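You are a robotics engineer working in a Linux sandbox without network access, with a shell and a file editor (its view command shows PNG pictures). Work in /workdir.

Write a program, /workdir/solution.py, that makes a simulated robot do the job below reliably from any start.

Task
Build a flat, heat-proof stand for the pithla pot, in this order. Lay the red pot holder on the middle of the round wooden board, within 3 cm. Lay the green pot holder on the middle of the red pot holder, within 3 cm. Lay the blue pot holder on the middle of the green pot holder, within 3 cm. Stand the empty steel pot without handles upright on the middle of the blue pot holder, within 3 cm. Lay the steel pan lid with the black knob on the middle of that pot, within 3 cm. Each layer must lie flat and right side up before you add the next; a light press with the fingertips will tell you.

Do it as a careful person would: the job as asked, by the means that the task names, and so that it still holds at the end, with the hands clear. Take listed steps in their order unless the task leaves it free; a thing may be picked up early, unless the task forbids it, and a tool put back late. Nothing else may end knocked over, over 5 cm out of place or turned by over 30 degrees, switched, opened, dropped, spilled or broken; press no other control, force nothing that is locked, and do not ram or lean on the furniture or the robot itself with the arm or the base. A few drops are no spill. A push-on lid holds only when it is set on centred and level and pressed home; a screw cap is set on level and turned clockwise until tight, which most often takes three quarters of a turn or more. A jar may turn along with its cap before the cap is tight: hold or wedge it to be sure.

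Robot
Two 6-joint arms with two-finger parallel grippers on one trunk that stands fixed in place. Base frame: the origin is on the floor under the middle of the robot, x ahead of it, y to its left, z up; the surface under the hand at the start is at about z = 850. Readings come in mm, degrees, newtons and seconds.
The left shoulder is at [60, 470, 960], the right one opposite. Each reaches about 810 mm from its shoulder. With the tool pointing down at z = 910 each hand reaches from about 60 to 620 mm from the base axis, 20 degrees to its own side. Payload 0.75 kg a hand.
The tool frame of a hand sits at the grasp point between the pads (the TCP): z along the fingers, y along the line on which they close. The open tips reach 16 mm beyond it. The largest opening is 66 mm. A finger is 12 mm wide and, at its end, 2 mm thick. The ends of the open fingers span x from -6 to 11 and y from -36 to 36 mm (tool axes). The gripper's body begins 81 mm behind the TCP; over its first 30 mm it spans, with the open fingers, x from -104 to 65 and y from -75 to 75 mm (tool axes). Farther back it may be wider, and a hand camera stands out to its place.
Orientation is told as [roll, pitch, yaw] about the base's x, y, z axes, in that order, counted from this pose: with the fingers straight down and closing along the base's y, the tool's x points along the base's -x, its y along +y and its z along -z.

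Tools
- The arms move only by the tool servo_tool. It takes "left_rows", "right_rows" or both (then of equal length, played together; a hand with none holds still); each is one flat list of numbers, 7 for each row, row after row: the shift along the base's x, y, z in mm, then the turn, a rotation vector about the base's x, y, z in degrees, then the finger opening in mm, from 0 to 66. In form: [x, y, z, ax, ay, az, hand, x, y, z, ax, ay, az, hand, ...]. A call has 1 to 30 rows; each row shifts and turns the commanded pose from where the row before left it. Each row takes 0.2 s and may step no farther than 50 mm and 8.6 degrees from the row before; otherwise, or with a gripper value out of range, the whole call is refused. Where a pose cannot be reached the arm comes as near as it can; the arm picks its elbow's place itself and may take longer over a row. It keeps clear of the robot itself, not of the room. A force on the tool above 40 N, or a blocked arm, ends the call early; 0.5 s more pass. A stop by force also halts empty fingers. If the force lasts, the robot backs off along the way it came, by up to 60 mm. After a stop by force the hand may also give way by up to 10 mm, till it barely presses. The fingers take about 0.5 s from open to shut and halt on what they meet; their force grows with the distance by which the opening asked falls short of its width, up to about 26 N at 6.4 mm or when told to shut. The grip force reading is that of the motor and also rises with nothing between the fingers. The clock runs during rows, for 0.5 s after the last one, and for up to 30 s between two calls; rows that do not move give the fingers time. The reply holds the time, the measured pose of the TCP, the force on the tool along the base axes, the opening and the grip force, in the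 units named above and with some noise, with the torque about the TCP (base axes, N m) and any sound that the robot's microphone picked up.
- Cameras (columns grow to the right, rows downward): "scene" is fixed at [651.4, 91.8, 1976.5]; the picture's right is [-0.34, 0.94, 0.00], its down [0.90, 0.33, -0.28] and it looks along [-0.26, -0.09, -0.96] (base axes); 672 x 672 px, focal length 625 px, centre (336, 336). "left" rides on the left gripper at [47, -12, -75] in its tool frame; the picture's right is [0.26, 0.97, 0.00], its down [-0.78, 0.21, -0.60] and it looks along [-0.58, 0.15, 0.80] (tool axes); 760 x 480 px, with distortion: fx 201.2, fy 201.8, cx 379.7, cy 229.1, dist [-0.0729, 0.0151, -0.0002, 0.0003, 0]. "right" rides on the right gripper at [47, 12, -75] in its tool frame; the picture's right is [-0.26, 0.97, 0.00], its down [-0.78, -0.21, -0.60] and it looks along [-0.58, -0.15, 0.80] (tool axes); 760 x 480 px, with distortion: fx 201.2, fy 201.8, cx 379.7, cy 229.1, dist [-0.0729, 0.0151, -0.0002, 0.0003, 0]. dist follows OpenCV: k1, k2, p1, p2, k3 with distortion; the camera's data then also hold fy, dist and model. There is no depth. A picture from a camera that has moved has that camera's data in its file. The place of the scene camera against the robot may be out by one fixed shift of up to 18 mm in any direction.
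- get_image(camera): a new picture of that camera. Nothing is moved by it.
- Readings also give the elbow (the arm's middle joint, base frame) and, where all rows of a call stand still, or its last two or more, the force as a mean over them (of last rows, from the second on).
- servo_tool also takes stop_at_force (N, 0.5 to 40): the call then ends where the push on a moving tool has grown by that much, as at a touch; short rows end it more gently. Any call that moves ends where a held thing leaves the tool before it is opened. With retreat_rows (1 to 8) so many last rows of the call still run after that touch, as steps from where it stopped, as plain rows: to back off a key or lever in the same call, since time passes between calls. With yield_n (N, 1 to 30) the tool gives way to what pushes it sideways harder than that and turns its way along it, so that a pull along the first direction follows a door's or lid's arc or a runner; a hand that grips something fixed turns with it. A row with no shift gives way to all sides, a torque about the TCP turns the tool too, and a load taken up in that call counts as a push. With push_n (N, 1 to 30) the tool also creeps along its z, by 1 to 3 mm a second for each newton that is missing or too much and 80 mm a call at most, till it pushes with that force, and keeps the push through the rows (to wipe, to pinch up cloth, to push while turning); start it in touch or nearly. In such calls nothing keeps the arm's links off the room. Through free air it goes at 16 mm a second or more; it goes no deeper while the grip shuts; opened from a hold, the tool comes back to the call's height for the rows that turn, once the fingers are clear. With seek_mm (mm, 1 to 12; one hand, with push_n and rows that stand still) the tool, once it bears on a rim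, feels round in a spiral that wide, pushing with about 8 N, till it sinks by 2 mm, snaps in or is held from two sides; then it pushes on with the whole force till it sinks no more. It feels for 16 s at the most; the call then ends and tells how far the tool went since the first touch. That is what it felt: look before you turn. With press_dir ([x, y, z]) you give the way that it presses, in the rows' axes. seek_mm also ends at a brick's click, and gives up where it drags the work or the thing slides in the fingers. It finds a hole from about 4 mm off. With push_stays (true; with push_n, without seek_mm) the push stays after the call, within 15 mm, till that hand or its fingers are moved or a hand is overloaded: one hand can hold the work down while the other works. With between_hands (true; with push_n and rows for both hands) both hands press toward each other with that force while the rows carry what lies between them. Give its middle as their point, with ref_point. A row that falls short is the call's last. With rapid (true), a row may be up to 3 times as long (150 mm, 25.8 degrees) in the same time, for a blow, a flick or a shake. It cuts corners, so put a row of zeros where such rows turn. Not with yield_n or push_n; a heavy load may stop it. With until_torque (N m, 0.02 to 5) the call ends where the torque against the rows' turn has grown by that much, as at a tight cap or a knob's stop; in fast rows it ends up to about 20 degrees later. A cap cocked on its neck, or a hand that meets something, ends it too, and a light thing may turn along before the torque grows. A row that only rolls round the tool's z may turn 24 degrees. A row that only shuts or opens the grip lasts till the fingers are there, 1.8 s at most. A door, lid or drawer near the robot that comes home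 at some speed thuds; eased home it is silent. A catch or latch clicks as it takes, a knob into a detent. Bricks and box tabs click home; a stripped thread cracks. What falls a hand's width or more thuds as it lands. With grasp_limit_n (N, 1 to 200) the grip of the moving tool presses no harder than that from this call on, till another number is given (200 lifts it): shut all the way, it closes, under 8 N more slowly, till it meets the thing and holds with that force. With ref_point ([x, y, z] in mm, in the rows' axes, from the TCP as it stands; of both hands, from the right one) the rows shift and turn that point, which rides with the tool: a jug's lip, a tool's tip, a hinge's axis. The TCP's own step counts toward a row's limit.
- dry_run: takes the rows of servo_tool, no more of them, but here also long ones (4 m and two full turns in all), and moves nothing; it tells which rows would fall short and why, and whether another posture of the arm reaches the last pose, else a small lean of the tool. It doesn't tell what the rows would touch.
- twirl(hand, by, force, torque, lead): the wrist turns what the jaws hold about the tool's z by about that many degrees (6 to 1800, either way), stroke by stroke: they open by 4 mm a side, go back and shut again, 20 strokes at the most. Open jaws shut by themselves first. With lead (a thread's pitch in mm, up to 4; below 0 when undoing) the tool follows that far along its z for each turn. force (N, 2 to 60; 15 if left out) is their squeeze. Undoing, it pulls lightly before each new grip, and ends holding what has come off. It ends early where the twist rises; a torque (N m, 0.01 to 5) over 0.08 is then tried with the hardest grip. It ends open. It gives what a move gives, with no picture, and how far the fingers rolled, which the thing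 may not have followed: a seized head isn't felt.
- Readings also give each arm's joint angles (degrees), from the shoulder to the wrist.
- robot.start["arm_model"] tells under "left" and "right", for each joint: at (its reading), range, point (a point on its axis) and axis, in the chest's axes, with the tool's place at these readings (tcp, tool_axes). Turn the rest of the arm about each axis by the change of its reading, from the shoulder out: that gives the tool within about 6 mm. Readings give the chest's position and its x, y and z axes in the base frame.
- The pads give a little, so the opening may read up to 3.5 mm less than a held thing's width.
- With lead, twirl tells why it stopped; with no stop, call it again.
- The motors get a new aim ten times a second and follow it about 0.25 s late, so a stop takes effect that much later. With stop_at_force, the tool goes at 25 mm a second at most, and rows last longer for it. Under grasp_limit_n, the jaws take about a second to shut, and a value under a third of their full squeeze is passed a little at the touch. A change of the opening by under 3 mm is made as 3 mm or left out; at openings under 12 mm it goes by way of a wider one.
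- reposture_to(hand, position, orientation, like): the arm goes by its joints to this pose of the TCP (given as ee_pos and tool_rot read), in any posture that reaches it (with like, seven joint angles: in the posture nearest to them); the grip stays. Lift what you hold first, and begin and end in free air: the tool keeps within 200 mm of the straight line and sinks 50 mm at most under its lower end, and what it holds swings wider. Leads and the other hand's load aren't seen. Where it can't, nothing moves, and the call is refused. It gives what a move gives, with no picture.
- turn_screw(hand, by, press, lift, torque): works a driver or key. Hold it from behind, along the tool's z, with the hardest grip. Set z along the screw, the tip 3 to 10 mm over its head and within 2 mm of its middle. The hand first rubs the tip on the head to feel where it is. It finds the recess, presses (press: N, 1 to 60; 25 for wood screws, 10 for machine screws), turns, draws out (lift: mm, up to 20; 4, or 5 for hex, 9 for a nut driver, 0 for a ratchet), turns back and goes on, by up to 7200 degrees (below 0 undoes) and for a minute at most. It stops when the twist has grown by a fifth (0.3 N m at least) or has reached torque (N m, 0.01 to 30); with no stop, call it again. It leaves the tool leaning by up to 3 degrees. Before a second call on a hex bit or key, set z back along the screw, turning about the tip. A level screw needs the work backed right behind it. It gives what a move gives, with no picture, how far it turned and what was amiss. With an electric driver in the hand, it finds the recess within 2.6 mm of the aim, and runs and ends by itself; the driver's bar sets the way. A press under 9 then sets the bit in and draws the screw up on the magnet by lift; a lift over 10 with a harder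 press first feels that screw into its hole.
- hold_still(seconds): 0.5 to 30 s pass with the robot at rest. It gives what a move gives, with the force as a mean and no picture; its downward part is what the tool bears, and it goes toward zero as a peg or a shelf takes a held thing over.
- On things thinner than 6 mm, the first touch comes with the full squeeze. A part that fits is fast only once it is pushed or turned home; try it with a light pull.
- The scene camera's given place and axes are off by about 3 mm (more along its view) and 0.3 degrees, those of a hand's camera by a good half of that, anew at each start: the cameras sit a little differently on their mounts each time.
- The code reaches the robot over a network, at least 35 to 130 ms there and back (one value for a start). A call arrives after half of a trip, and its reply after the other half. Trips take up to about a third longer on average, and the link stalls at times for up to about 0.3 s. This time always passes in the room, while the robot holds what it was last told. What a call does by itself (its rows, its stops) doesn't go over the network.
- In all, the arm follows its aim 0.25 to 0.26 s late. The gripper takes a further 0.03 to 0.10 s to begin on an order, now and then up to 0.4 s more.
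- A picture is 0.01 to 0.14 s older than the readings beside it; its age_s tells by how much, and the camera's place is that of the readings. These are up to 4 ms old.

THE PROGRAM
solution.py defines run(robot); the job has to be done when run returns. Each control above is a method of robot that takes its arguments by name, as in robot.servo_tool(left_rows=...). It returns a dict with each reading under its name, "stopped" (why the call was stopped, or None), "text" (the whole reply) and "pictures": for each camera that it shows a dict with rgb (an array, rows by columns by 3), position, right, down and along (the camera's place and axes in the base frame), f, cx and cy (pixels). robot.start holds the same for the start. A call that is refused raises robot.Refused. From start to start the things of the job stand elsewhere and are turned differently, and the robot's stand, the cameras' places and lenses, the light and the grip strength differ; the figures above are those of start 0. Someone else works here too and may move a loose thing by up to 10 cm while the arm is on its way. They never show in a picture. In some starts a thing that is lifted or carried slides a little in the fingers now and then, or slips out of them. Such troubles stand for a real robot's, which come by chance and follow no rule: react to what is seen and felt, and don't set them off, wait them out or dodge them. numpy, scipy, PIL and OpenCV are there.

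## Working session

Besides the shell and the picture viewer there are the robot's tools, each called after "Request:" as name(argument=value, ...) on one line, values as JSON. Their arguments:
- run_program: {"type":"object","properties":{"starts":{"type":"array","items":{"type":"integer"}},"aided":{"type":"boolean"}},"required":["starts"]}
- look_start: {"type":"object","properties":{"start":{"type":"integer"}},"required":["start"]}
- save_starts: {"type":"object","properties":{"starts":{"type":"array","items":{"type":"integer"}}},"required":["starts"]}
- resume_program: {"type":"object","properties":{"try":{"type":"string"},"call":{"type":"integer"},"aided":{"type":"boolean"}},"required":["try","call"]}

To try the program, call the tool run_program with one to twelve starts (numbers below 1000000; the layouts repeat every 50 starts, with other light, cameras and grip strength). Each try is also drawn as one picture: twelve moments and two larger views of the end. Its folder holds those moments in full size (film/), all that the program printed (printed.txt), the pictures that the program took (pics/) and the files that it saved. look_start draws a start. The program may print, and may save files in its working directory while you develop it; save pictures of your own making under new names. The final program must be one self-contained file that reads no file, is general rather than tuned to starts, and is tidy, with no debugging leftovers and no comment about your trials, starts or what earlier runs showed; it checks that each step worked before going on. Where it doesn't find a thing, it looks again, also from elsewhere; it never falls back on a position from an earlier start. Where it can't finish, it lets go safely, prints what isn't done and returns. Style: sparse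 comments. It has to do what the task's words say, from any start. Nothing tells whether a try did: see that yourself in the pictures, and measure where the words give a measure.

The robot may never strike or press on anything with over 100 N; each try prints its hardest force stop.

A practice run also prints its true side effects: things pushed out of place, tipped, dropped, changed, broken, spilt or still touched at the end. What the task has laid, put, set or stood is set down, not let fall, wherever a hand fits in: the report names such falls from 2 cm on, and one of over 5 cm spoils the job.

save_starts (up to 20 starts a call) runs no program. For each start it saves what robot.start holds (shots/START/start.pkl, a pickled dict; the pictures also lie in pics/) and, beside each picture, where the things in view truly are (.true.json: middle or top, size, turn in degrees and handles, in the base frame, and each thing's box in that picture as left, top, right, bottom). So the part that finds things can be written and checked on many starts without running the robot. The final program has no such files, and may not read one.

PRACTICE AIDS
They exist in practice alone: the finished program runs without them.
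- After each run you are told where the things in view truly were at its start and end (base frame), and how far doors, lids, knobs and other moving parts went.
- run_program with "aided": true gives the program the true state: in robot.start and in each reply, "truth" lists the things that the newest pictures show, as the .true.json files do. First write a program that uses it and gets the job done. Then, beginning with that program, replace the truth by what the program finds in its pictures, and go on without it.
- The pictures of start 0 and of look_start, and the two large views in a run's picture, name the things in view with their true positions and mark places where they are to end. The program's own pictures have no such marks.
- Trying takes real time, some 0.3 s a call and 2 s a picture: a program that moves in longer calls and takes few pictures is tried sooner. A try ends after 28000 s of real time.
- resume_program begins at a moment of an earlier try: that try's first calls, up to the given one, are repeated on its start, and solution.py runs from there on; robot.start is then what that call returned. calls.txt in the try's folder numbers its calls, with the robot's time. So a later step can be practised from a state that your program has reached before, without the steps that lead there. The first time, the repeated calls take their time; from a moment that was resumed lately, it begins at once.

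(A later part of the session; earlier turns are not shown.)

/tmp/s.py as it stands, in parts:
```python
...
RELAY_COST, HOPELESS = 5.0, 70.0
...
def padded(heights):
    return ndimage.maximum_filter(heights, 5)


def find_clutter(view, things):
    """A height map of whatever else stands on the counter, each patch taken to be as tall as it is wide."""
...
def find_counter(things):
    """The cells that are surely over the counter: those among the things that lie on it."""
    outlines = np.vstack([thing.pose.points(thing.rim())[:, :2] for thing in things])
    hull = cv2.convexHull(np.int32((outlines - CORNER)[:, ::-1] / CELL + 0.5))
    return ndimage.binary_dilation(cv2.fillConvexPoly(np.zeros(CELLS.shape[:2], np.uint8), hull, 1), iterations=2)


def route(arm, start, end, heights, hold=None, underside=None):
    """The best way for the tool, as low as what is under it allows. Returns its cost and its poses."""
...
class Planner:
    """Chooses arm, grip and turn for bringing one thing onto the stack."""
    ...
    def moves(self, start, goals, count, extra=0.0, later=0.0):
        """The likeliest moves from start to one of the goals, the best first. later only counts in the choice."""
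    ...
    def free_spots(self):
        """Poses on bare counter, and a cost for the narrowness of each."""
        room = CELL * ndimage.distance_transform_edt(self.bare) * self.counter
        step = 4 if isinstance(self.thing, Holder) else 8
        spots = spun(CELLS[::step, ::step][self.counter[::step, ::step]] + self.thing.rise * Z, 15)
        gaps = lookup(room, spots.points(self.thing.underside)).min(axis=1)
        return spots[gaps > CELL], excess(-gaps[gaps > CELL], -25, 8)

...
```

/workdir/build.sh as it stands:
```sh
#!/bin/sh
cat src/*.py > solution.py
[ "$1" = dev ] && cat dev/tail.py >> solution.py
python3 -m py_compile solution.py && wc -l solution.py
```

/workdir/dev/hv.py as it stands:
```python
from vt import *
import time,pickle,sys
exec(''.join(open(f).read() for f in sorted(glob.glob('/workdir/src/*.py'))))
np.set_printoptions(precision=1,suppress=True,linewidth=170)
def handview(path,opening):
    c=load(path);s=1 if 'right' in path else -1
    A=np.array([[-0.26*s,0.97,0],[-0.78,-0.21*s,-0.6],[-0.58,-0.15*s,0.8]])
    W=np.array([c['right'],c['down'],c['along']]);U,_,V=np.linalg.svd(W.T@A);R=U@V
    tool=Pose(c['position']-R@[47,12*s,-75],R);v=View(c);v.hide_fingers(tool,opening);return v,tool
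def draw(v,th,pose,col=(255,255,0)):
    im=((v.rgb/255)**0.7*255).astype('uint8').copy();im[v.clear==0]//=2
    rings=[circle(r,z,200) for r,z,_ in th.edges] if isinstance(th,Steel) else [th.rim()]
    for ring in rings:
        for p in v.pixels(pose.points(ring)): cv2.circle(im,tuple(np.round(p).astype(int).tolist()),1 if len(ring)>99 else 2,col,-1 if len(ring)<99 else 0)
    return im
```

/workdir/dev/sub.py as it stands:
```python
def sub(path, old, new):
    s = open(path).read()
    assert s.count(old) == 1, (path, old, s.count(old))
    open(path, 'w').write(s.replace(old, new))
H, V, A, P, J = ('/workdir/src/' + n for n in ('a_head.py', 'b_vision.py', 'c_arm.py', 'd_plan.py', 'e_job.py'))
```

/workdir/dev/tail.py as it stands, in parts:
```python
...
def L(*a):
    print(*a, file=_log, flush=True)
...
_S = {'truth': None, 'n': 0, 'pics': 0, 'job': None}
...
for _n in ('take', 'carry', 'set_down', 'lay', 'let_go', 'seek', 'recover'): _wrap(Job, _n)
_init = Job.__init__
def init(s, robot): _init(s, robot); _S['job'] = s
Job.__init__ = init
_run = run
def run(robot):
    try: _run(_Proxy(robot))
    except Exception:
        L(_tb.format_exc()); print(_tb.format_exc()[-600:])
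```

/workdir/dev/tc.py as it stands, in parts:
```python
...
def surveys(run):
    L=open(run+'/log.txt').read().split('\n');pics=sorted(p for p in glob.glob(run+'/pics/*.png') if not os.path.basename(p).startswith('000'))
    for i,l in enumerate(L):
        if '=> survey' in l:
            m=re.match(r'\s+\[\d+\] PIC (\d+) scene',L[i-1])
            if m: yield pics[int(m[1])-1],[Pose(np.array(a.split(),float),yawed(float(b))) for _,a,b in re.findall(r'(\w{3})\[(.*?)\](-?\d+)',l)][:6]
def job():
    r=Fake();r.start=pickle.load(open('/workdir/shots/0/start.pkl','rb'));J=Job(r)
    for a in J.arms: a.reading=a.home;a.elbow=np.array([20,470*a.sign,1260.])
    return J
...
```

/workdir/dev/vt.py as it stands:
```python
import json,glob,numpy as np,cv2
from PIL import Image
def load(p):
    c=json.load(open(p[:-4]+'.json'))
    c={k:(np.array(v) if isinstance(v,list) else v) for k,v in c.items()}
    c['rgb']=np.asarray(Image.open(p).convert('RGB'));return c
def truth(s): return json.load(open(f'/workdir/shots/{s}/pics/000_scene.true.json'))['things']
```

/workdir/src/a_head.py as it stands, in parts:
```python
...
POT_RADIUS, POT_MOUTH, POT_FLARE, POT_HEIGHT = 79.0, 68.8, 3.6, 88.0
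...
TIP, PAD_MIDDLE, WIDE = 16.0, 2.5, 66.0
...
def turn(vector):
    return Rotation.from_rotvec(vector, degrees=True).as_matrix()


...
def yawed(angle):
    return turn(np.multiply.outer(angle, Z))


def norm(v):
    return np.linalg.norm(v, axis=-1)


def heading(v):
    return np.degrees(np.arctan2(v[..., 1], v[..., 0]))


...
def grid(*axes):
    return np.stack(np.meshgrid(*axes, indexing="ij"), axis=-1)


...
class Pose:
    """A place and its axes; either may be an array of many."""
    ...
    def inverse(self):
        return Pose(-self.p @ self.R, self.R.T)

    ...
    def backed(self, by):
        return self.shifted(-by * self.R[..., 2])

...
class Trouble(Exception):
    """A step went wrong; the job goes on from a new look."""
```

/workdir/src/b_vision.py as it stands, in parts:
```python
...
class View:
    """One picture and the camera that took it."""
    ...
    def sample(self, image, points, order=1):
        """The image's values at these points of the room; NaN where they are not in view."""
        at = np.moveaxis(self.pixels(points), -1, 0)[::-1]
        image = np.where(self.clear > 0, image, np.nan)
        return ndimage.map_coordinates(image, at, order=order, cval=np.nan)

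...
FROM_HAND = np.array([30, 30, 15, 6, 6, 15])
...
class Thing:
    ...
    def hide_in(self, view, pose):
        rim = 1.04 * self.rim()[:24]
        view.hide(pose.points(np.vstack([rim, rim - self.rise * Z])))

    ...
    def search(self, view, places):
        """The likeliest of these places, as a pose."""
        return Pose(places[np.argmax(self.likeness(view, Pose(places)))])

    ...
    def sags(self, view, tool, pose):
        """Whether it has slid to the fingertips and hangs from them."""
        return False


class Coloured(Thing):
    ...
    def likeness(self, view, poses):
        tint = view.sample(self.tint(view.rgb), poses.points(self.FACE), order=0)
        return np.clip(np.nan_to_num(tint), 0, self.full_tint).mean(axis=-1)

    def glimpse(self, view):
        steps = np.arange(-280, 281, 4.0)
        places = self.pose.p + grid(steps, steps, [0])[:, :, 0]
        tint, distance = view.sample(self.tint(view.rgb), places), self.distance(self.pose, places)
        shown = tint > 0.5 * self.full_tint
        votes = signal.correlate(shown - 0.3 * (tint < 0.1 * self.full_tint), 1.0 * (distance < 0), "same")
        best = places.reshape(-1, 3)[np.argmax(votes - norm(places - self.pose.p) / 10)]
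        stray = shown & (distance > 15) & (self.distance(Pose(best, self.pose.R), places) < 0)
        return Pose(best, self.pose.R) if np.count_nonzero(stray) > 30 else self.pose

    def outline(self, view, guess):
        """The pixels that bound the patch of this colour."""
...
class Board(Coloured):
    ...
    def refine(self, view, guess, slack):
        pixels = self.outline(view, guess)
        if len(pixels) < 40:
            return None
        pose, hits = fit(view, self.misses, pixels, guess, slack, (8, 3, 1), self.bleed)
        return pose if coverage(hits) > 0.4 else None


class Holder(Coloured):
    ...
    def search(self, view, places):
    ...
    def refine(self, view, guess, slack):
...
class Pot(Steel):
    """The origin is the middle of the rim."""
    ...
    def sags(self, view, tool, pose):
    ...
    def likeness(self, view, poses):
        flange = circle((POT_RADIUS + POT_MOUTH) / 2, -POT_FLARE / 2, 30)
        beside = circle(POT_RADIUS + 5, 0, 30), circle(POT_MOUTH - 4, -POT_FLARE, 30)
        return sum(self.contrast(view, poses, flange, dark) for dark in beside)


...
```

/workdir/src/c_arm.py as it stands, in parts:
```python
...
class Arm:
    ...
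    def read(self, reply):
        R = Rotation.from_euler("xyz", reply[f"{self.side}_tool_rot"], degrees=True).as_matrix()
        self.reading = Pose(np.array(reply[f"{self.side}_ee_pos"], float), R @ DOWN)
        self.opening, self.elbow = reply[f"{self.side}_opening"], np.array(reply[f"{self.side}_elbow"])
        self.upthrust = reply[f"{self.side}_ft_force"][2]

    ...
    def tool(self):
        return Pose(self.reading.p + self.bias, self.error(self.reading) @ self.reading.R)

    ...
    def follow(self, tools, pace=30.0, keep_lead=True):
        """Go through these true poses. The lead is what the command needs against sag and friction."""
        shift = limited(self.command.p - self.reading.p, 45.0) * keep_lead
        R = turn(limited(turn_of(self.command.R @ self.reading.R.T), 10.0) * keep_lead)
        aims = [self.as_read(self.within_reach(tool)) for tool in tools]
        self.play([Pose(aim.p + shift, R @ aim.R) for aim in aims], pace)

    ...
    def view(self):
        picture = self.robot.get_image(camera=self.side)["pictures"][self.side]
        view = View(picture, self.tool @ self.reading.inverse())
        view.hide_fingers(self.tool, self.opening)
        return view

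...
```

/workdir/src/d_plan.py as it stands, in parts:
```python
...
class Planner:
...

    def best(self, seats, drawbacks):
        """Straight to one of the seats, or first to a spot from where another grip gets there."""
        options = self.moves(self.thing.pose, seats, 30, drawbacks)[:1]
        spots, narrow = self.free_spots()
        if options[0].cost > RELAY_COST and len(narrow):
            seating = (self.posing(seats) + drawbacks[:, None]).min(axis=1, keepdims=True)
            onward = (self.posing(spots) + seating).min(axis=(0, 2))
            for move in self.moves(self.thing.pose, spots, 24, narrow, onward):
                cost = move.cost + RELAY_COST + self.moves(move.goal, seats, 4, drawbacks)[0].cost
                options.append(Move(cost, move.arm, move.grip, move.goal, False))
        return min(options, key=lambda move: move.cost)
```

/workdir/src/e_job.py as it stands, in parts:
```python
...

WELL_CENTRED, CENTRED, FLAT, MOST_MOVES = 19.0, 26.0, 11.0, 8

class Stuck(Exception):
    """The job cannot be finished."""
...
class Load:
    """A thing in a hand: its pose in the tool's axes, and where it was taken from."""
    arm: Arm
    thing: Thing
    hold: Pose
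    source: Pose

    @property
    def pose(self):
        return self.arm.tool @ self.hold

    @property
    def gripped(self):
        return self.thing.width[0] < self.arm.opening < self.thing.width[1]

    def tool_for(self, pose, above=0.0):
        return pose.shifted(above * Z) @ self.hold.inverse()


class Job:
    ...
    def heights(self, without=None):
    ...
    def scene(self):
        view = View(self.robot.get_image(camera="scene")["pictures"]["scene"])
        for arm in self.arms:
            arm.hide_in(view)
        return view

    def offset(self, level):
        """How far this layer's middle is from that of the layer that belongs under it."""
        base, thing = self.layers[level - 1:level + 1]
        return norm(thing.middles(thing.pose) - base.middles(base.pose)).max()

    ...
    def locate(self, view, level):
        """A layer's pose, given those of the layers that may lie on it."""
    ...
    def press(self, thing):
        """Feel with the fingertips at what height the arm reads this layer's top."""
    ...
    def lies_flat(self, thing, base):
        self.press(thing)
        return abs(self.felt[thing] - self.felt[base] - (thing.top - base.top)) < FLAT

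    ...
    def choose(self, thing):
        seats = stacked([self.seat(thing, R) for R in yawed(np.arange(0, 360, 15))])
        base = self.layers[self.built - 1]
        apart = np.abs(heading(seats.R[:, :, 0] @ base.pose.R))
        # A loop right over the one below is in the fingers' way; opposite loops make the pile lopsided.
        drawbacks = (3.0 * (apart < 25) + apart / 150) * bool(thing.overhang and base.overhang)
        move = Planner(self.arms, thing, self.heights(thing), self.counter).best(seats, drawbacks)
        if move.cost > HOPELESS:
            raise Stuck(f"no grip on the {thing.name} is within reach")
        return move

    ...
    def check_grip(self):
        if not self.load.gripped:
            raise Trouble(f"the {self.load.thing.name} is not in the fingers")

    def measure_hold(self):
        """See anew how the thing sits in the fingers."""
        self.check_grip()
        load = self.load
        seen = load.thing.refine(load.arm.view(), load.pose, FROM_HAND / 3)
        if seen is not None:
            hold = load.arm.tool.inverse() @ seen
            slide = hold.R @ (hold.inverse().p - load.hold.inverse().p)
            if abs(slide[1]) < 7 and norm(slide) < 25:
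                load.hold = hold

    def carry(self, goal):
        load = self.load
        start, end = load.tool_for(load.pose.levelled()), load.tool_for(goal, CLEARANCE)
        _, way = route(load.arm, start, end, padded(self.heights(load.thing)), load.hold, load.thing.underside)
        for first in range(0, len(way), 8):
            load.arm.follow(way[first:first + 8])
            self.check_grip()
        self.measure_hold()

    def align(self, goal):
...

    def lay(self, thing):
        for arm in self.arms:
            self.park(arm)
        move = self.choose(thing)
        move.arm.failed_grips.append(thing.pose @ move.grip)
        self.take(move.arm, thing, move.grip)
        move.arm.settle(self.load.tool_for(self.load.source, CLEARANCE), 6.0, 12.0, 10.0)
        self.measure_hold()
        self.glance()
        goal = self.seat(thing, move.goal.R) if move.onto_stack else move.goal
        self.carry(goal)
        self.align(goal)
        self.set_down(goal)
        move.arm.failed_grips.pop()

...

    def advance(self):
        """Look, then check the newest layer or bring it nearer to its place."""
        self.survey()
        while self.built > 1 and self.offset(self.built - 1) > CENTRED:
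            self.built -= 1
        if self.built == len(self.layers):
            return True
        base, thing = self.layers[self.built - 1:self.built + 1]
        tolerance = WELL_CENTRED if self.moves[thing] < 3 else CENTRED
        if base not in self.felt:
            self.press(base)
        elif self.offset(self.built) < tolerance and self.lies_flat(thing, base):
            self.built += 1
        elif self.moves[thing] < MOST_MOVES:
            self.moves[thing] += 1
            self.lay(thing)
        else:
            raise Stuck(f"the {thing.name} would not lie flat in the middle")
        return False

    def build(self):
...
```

```bash
cd /workdir/dev && python3 - <<'E'
from sub import *
sub(V, '''        steps = np.arange(-280, 281, 4.0)
        places = self.pose.p + grid(steps, steps, [0])[:, :, 0]
        tint, distance = view.sample(self.tint(view.rgb), places), self.distance(self.pose, places)
        shown = tint > 0.5 * self.full_tint
        votes = signal.correlate(shown - 0.3 * (tint < 0.1 * self.full_tint), 1.0 * (distance < 0), "same")
        best = places.reshape(-1, 3)[np.argmax(votes - norm(places - self.pose.p) / 10)]
        stray = shown & (distance > 15) & (self.distance(Pose(best, self.pose.R), places) < 0)
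        return Pose(best, self.pose.R) if np.count_nonzero(stray) > 30 else self.pose
''', '''        steps = np.arange(-280, 281, 4.0)
        places = self.pose.p + grid(steps, steps, [0])[:, :, 0]
        tint = view.sample(self.tint(view.rgb), places) / self.full_tint
        votes = signal.correlate((tint > 0.5) - 0.3 * (tint < 0.1), 1.0 * (self.distance(self.pose, places) < 0), "same")
        shift = norm(places - self.pose.p)
        votes -= shift / 10
        if votes.max() - votes[shift < 15].max() < 30:
            return self.pose
        return Pose(places.reshape(-1, 3)[np.argmax(votes)], self.pose.R)
''')
sub(J, '''        while self.built > 1 and self.offset(self.built - 1) > CENTRED:
            self.built -= 1
''', '''        self.built = next((level for level in range(1, self.built) if self.offset(level) > CENTRED), self.built)
''')
sub(J, '''        if base not in self.felt:
            self.press(base)
        elif self.offset(self.built) < tolerance and self.lies_flat(thing, base):
            self.built += 1
        elif self.moves[thing] < MOST_MOVES:
            self.moves[thing] += 1
            self.lay(thing)
        else:
            raise Stuck(f"the {thing.name} would not lie flat in the middle")
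        return False
''', '''        if uppermost is not thing:
            self.lay(uppermost)
        elif base not in self.felt:
            self.press(base)
        elif self.offset(self.built) < tolerance and self.lies_flat(thing, base):
            self.built += 1
        else:
            self.lay(thing)
        return False
''')
sub(J, '''        tolerance = WELL_CENTRED if self.moves[thing] < 3 else CENTRED
''', '''        tolerance = WELL_CENTRED if self.moves[thing] < 3 else CENTRED
        uppermost = self.pile()[-1]
''')
sub(J, '''    def advance(self):
''', '''    def pile(self):
        """The last good layer, the one that is due, and any later ones that lie in their way."""
        pile = self.layers[self.built - 1:self.built + 1]
        for thing in self.layers[self.built + 1:]:
            if self.moves[thing] and any(map(thing.overlaps, pile)):
                pile.append(thing)
        return pile

    def advance(self):
''')
sub(J, '''    def lay(self, thing):
        for arm in self.arms:
''', '''    def lay(self, thing):
        self.moves[thing] += 1
        if self.moves[thing] > MOST_MOVES:
            raise Stuck(f"the {thing.name} could not be laid in its place")
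        for arm in self.arms:
''')
sub(J, '''        move = Planner(self.arms, thing, self.heights(thing), self.counter).best(seats, drawbacks)
        if move.cost > HOPELESS:
''', '''        planner = Planner(self.arms, thing, self.heights(thing), self.counter)
        move = planner.best(seats, drawbacks, due=thing is self.layers[self.built])
        if move is None:
''')
sub(P, '''    def best(self, seats, drawbacks):
        """Straight to one of the seats, or first to a spot from where another grip gets there."""
        options = self.moves(self.thing.pose, seats, 30, drawbacks)[:1]
        spots, narrow = self.free_spots()
        if options[0].cost > RELAY_COST and len(narrow):
''', '''    def best(self, seats, drawbacks, due):
        """Straight to one of the seats if its turn has come, or to a spot from where another grip gets there."""
        options = self.moves(self.thing.pose, seats, 30, drawbacks)[:1] if due else []
        spots, narrow = self.free_spots()
        if len(narrow) and all(move.cost > RELAY_COST for move in options):
''')
sub(P, '''        return min(options, key=lambda move: move.cost)
''', '''        return min((move for move in options if move.cost < HOPELESS), key=lambda move: move.cost, default=None)
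''')
sub(J, "WELL_CENTRED, CENTRED, FLAT, MOST_MOVES = 19.0, 26.0, 11.0, 8", "WELL_CENTRED, CENTRED, FLAT, MOST_MOVES = 16.0, 25.0, 11.0, 10")
sub(J, '''    source: Pose

''', '''    source: Pose
    sag: float = 0.0

''')
sub(J, '''        load = self.load
        seen = load.thing.refine(load.arm.view(), load.pose, FROM_HAND / 3)
        if seen is not None:
            hold = load.arm.tool.inverse() @ seen
            slide = hold.R @ (hold.inverse().p - load.hold.inverse().p)
            if abs(slide[1]) < 7 and norm(slide) < 25:
                load.hold = hold
''', '''        load, view = self.load, self.load.arm.view()
        seen = load.thing.refine(view, load.pose, FROM_HAND / 3)
        if seen is not None:
            hold = load.arm.tool.inverse() @ seen
            slide = hold.R @ (hold.inverse().p - load.hold.inverse().p)
            if abs(slide[1]) < 7 and norm(slide) < 25:
                load.hold = hold
                return
        if not load.sag and load.thing.sags(view, load.arm.tool, load.pose):
            load.sag = load.thing.sag
            raise Trouble(f"the {load.thing.name} has slid in the fingers")
''')
sub(J, '''        _, way = route(load.arm, start, end, padded(self.heights(load.thing)), load.hold, load.thing.underside)
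        for first in range(0, len(way), 8):
            load.arm.follow(way[first:first + 8])
            self.check_grip()
        self.measure_hold()
''', '''        underside = load.thing.underside - load.sag * Z
        _, way = route(load.arm, start, end, padded(self.heights(load.thing)), load.hold, underside)
        stretch = 2 if load.thing.sag > load.sag else 8
        for first in range(0, len(way), stretch):
            load.arm.follow(way[first:first + stretch])
            self.measure_hold()
''')
s=open('tail.py').read()
s=s.replace("""_init = Job.__init__
def init(s, robot): _init(s, robot); _S['job'] = s
""","""_init = Job.__init__
RESUME = None
def init(s, robot):
    _init(s, robot); _S['job'] = s
    if RESUME:
        import re, glob, json
        from PIL import Image
        run_, call, s.built = RESUME
        lines = open(f'/workdir/runs/{run_}/log.txt').read().split('\\n')
        P = lambda l: [Pose(np.array(a.split(), float), yawed(float(b))) for a, b in re.findall(r'\\w{3}\\[(.*?)\\](-?\\d+)', l)][:6]
        first = True
        for l in lines:
            m = re.match(r'\\s+\\[(\\d+)\\]', l)
            if m and int(m[1]) > call: break
            if '=> survey' in l:
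                for t, p in zip(s.layers, P(l)): t.pose = p
                if first:
                    f = sorted(glob.glob(f'/workdir/runs/{run_}/pics/*scene.png'))[1]
                    c = {k: np.array(v) if isinstance(v, list) else v for k, v in json.load(open(f[:-3] + 'json')).items()}
                    c['rgb'] = np.asarray(Image.open(f).convert('RGB')); v = View(c)
                    for t in s.layers: t.hide_in(v, t.pose)
                    s.clutter, s.counter, first = find_clutter(v, s.layers), find_counter(s.layers), False
            m = re.match(r'\\s+=> press (.{5}) felt (\\S+)', l)
            if m: s.felt[[t for t in s.layers if t.name[:5] == m[1]][0]] = float(m[2])
            if l.startswith('LAY'): s.moves[[t for t in s.layers if t.name == l[4:]][0]] += 1
Job.__init__ = init
""").replace("Job.__init__ = init\nJob.__init__ = init","Job.__init__ = init")
open('tail.py','w').write(s)
E
cat > tg.py <<'E'
from tc import *
def one(run):
    out=[]
    for path,poses in surveys(run):
        J=job();v=View(load(path))
        for a in J.arms: a.hide_in(v)
        for t,p in zip(J.layers,poses): t.pose=p
        for level,t in reversed(list(enumerate(J.layers))):
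            if any(norm(u.pose.p[:2]-t.pose.p[:2])<150 for u in J.layers[level+1:]):
                if level<4:
                    steps=np.arange(-280,281,4.0);places=t.pose.p+grid(steps,steps,[0])[:,:,0]
                    tint=v.sample(t.tint(v.rgb),places)/t.full_tint
                    votes=signal.correlate((tint>0.5)-0.3*(tint<0.1),1.0*(t.distance(t.pose,places)<0),'same');sh=norm(places-t.pose.p);votes-=sh/10
                    out.append(votes.max()-votes[sh<15].max())
                g=J.locate(v,level)
                if g is not t.pose or (level<4 and out[-1]>12): print(path[14:],t.name,t.pose.p,'->',g.p,round(out[-1]) if out else '',flush=True)
                t.pose=g
            t.hide_in(v,t.pose)
    return out
if __name__=='__main__':
    runs=sorted(sum([glob.glob(f'/workdir/runs/{p}*') for p in sys.argv[1:]],[]))
    with Pool(2) as p: R=sum(p.map(one,runs),[])
    print(len(R),np.percentile(R,[50,90,95,97]))
E
OMP_NUM_THREADS=1 python3 tg.py 016 017 020 | cut -c1-150 | head -50
```

```text
017_start29/pics/359_scene.png red pot holder [356.3 173.8 878. ] -> [356.3 173.8 878. ] 13
017_start29/pics/401_scene.png red pot holder [356.3 173.8 878. ] -> [356.3 173.8 878. ] 13
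020_start54/pics/392_scene.png blue pot holder [368.2 134.9 899. ] -> [392.2 286.9 899. ] 1468
020_start54/pics/392_scene.png green pot holder [365.7 122.5 888.5] -> [393.7 254.5 888.5] 113
020_start54/pics/392_scene.png red pot holder [360.8 125.  878. ] -> [360.8 125.  878. ] 14
020_start54/pics/431_scene.png blue pot holder [368.2 134.9 899. ] -> [392.2 286.9 899. ] 1468
020_start54/pics/431_scene.png green pot holder [365.7 122.5 888.5] -> [393.7 254.5 888.5] 115
020_start54/pics/431_scene.png red pot holder [360.8 125.  878. ] -> [360.8 125.  878. ] 18
020_start54/pics/473_scene.png blue pot holder [368.2 134.9 899. ] -> [392.2 286.9 899. ] 1475
020_start54/pics/473_scene.png green pot holder [365.7 122.5 888.5] -> [393.7 254.5 888.5] 114
020_start54/pics/473_scene.png red pot holder [360.8 125.  878. ] -> [360.8 125.  878. ] 17
020_start54/pics/517_scene.png blue pot holder [368.2 134.9 899. ] -> [392.2 286.9 899. ] 1471
020_start54/pics/517_scene.png green pot holder [365.7 122.5 888.5] -> [393.7 254.5 888.5] 114
020_start54/pics/517_scene.png red pot holder [360.8 125.  878. ] -> [360.8 125.  878. ] 14
020_start54/pics/597_scene.png blue pot holder [368.2 134.9 899. ] -> [396.2 286.9 899. ] 1461
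020_start54/pics/597_scene.png green pot holder [365.7 122.5 888.5] -> [393.7 254.5 888.5] 101
020_start54/pics/649_scene.png green pot holder [391.6 297.  888.5] -> [391.6 257.  888.5] 71
020_start54/pics/649_scene.png red pot holder [391.6 297.  878. ] -> [363.6 165.  878. ] 89
020_start54/pics/649_scene.png round board [391.6 297.  861. ] -> [359.6 125.  861. ] 332
020_start54/pics/703_scene.png green pot holder [403.5 278.9 888.5] -> [403.5 278.9 888.5] 30
020_start54/pics/703_scene.png red pot holder [391.6 297.  878. ] -> [363.6 165.  878. ] 113
020_start54/pics/703_scene.png round board [391.6 297.  861. ] -> [359.6 125.  861. ] 187
1104 [0.   0.   3.43 7.75]
```

```bash
cd /workdir/dev && cat > tsag.py <<'E'
from hv import *
import re,os
from multiprocessing import Pool
def one(run):
    out=[];L=open(run+'/log.txt').read().split('\n');pics=sorted(p for p in glob.glob(run+'/pics/*.png') if not os.path.basename(p).startswith('000'));cur=None
    for i,l in enumerate(L):
        if l.startswith('LAY'): cur=l.split()[1]
        m=re.match(r'\s+=> measure_hold hold \[(.*?)\].* op (\S+)',l)
        if m and cur=='steel':
            k=re.search(r'PIC (\d+) .*tilt (\d+)',L[i-1]);path=pics[int(k[1])-1]
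            v,tool=handview(path,float(m[2]));pose=Pose((tool@Pose(np.array(m[1].split(),float))).p);th=Pot('p')
            tips=tool.backed(-TIP).p;inward=yawed(heading(pose.p-tips));res=[]
            for tilt in (20,35,50):
                R=inward@turn(Y*tilt);seen=th.refine(v,Pose(tips+R@(POT_MOUTH*X),R),FROM_HAND/2)
                if seen is not None: res.append((tilt,round(norm(seen.lean)),round(float(th.likeness(v,seen)),2),round(float(norm((seen.inverse()@Pose(tips)).p[:2]))),round(float((seen.inverse()@Pose(tips)).p[2]))))
            out.append(1)
            if any(r[1]>12 for r in res) or int(k[2])>7: print(path[14:],'true tilt',k[2],res,flush=True)
    return out
if __name__=='__main__':
    runs=sorted(sum([glob.glob(f'/workdir/runs/{p}*') for p in sys.argv[1:]],[]))
    with Pool(2) as p: print(len(sum(p.map(one,runs),[])))
E
time OMP_NUM_THREADS=1 python3 tsag.py 016 017 020 | cut -c1-170 | tail -40
```

```text
016_start17/pics/379_right.png true tilt 8 [(20, 11, 0.17, 69, -5)]
017_start21/pics/234_right.png true tilt 9 []
017_start39/pics/358_right.png true tilt 8 [(20, 10, 0.15, 76, -7)]
020_start54/pics/367_left.png true tilt 31 [(20, 28, 0.16, 68, -1), (35, 30, 0.14, 72, -3)]
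020_start54/pics/566_left.png true tilt 11 []
020_start54/pics/569_left.png true tilt 10 []
020_start54/pics/674_left.png true tilt 8 []
103
real	0m50.690s
user	1m19.548s
sys	0m17.686s
```

```bash
cd /workdir && ./build.sh dev && echo "RESUME = ('020_start54', 321, 4)" >> solution.py && sed -n '/^ *3\(19\|20\|21\) /p' runs/020_start54/calls.txt
```

```text
1249 solution.py
319 339.5 s servo_tool
320 341.9 s servo_tool
321 342.0 s get_image
```

Request:
resume_program(try="020_start54", call=320, aided=true)

```text
start 54: the program ran to its end; ended at 486 s after 138 calls; force stops 0; side effects: none; picture: runs/021_start54/film.png
truly, at the start (base frame, mm): pot holder middle [330.0, 421.0, 856.0], turned -18.0 degrees; round rolling board middle [370.0, 120.0, 861.0], turned -90.0 degrees; pot holder middle [350.0, -120.0, 856.0], turned -90.0 degrees; pot holder middle [321.0, -364.0, 856.0], turned -179.0 degrees; small steel pot middle [639.0, -176.0, 894.0], turned 28.0 degrees; steel pan lid middle [590.0, 340.0, 870.0], turned -90.0 degrees; top brown cabinet drawer middle [521.0, 150.0, 728.0], slid to 0.0 (shut 0.0, open 575.0)
truly, at the end (base frame, mm): pot holder middle [370.0, 126.0, 878.0], turned -15.0 degrees; round rolling board middle [367.0, 122.0, 861.0], turned -88.0 degrees; pot holder middle [368.0, 122.0, 888.0], turned 14.0 degrees; pot holder middle [369.0, 112.0, 899.0], turned 151.0 degrees; small steel pot middle [369.0, 120.0, 947.0], turned 20.0 degrees; steel pan lid middle [369.0, 118.0, 1011.0], turned -92.0 degrees; chopped green chilli bowl middle [340.0, -590.0, 868.0], turned -90.0 degrees
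truly, parts that move: top brown cabinet drawer slides from 0 (shut) to 575 (open) mm: 0 at the start, 0 to 0 on the way, 0 at the end; second brown cabinet drawer slides from 0 (shut) to 575 (open) mm: 0 at the start, 0 to 0 on the way, 0 at the end; pot cupboard drawer slides from 0 (shut) to 575 (open) mm: 0 at the start, 0 to 0 on the way, 0 at the end
[1] choose steel left cost 2 lean 12 camx 0.9 stack [365.5 129.9 991.5]
Trying again: the steel pot has slid in the fingers
[27] choose steel left cost 2 lean 12 camx 1.0 stack [365.5 130.1 991.5]
[89] choose pan l left cost 2 lean 20 camx -0.9 stack [363.3 128.6 992.5]
Done: each layer lies flat on the middle of the one below.
```

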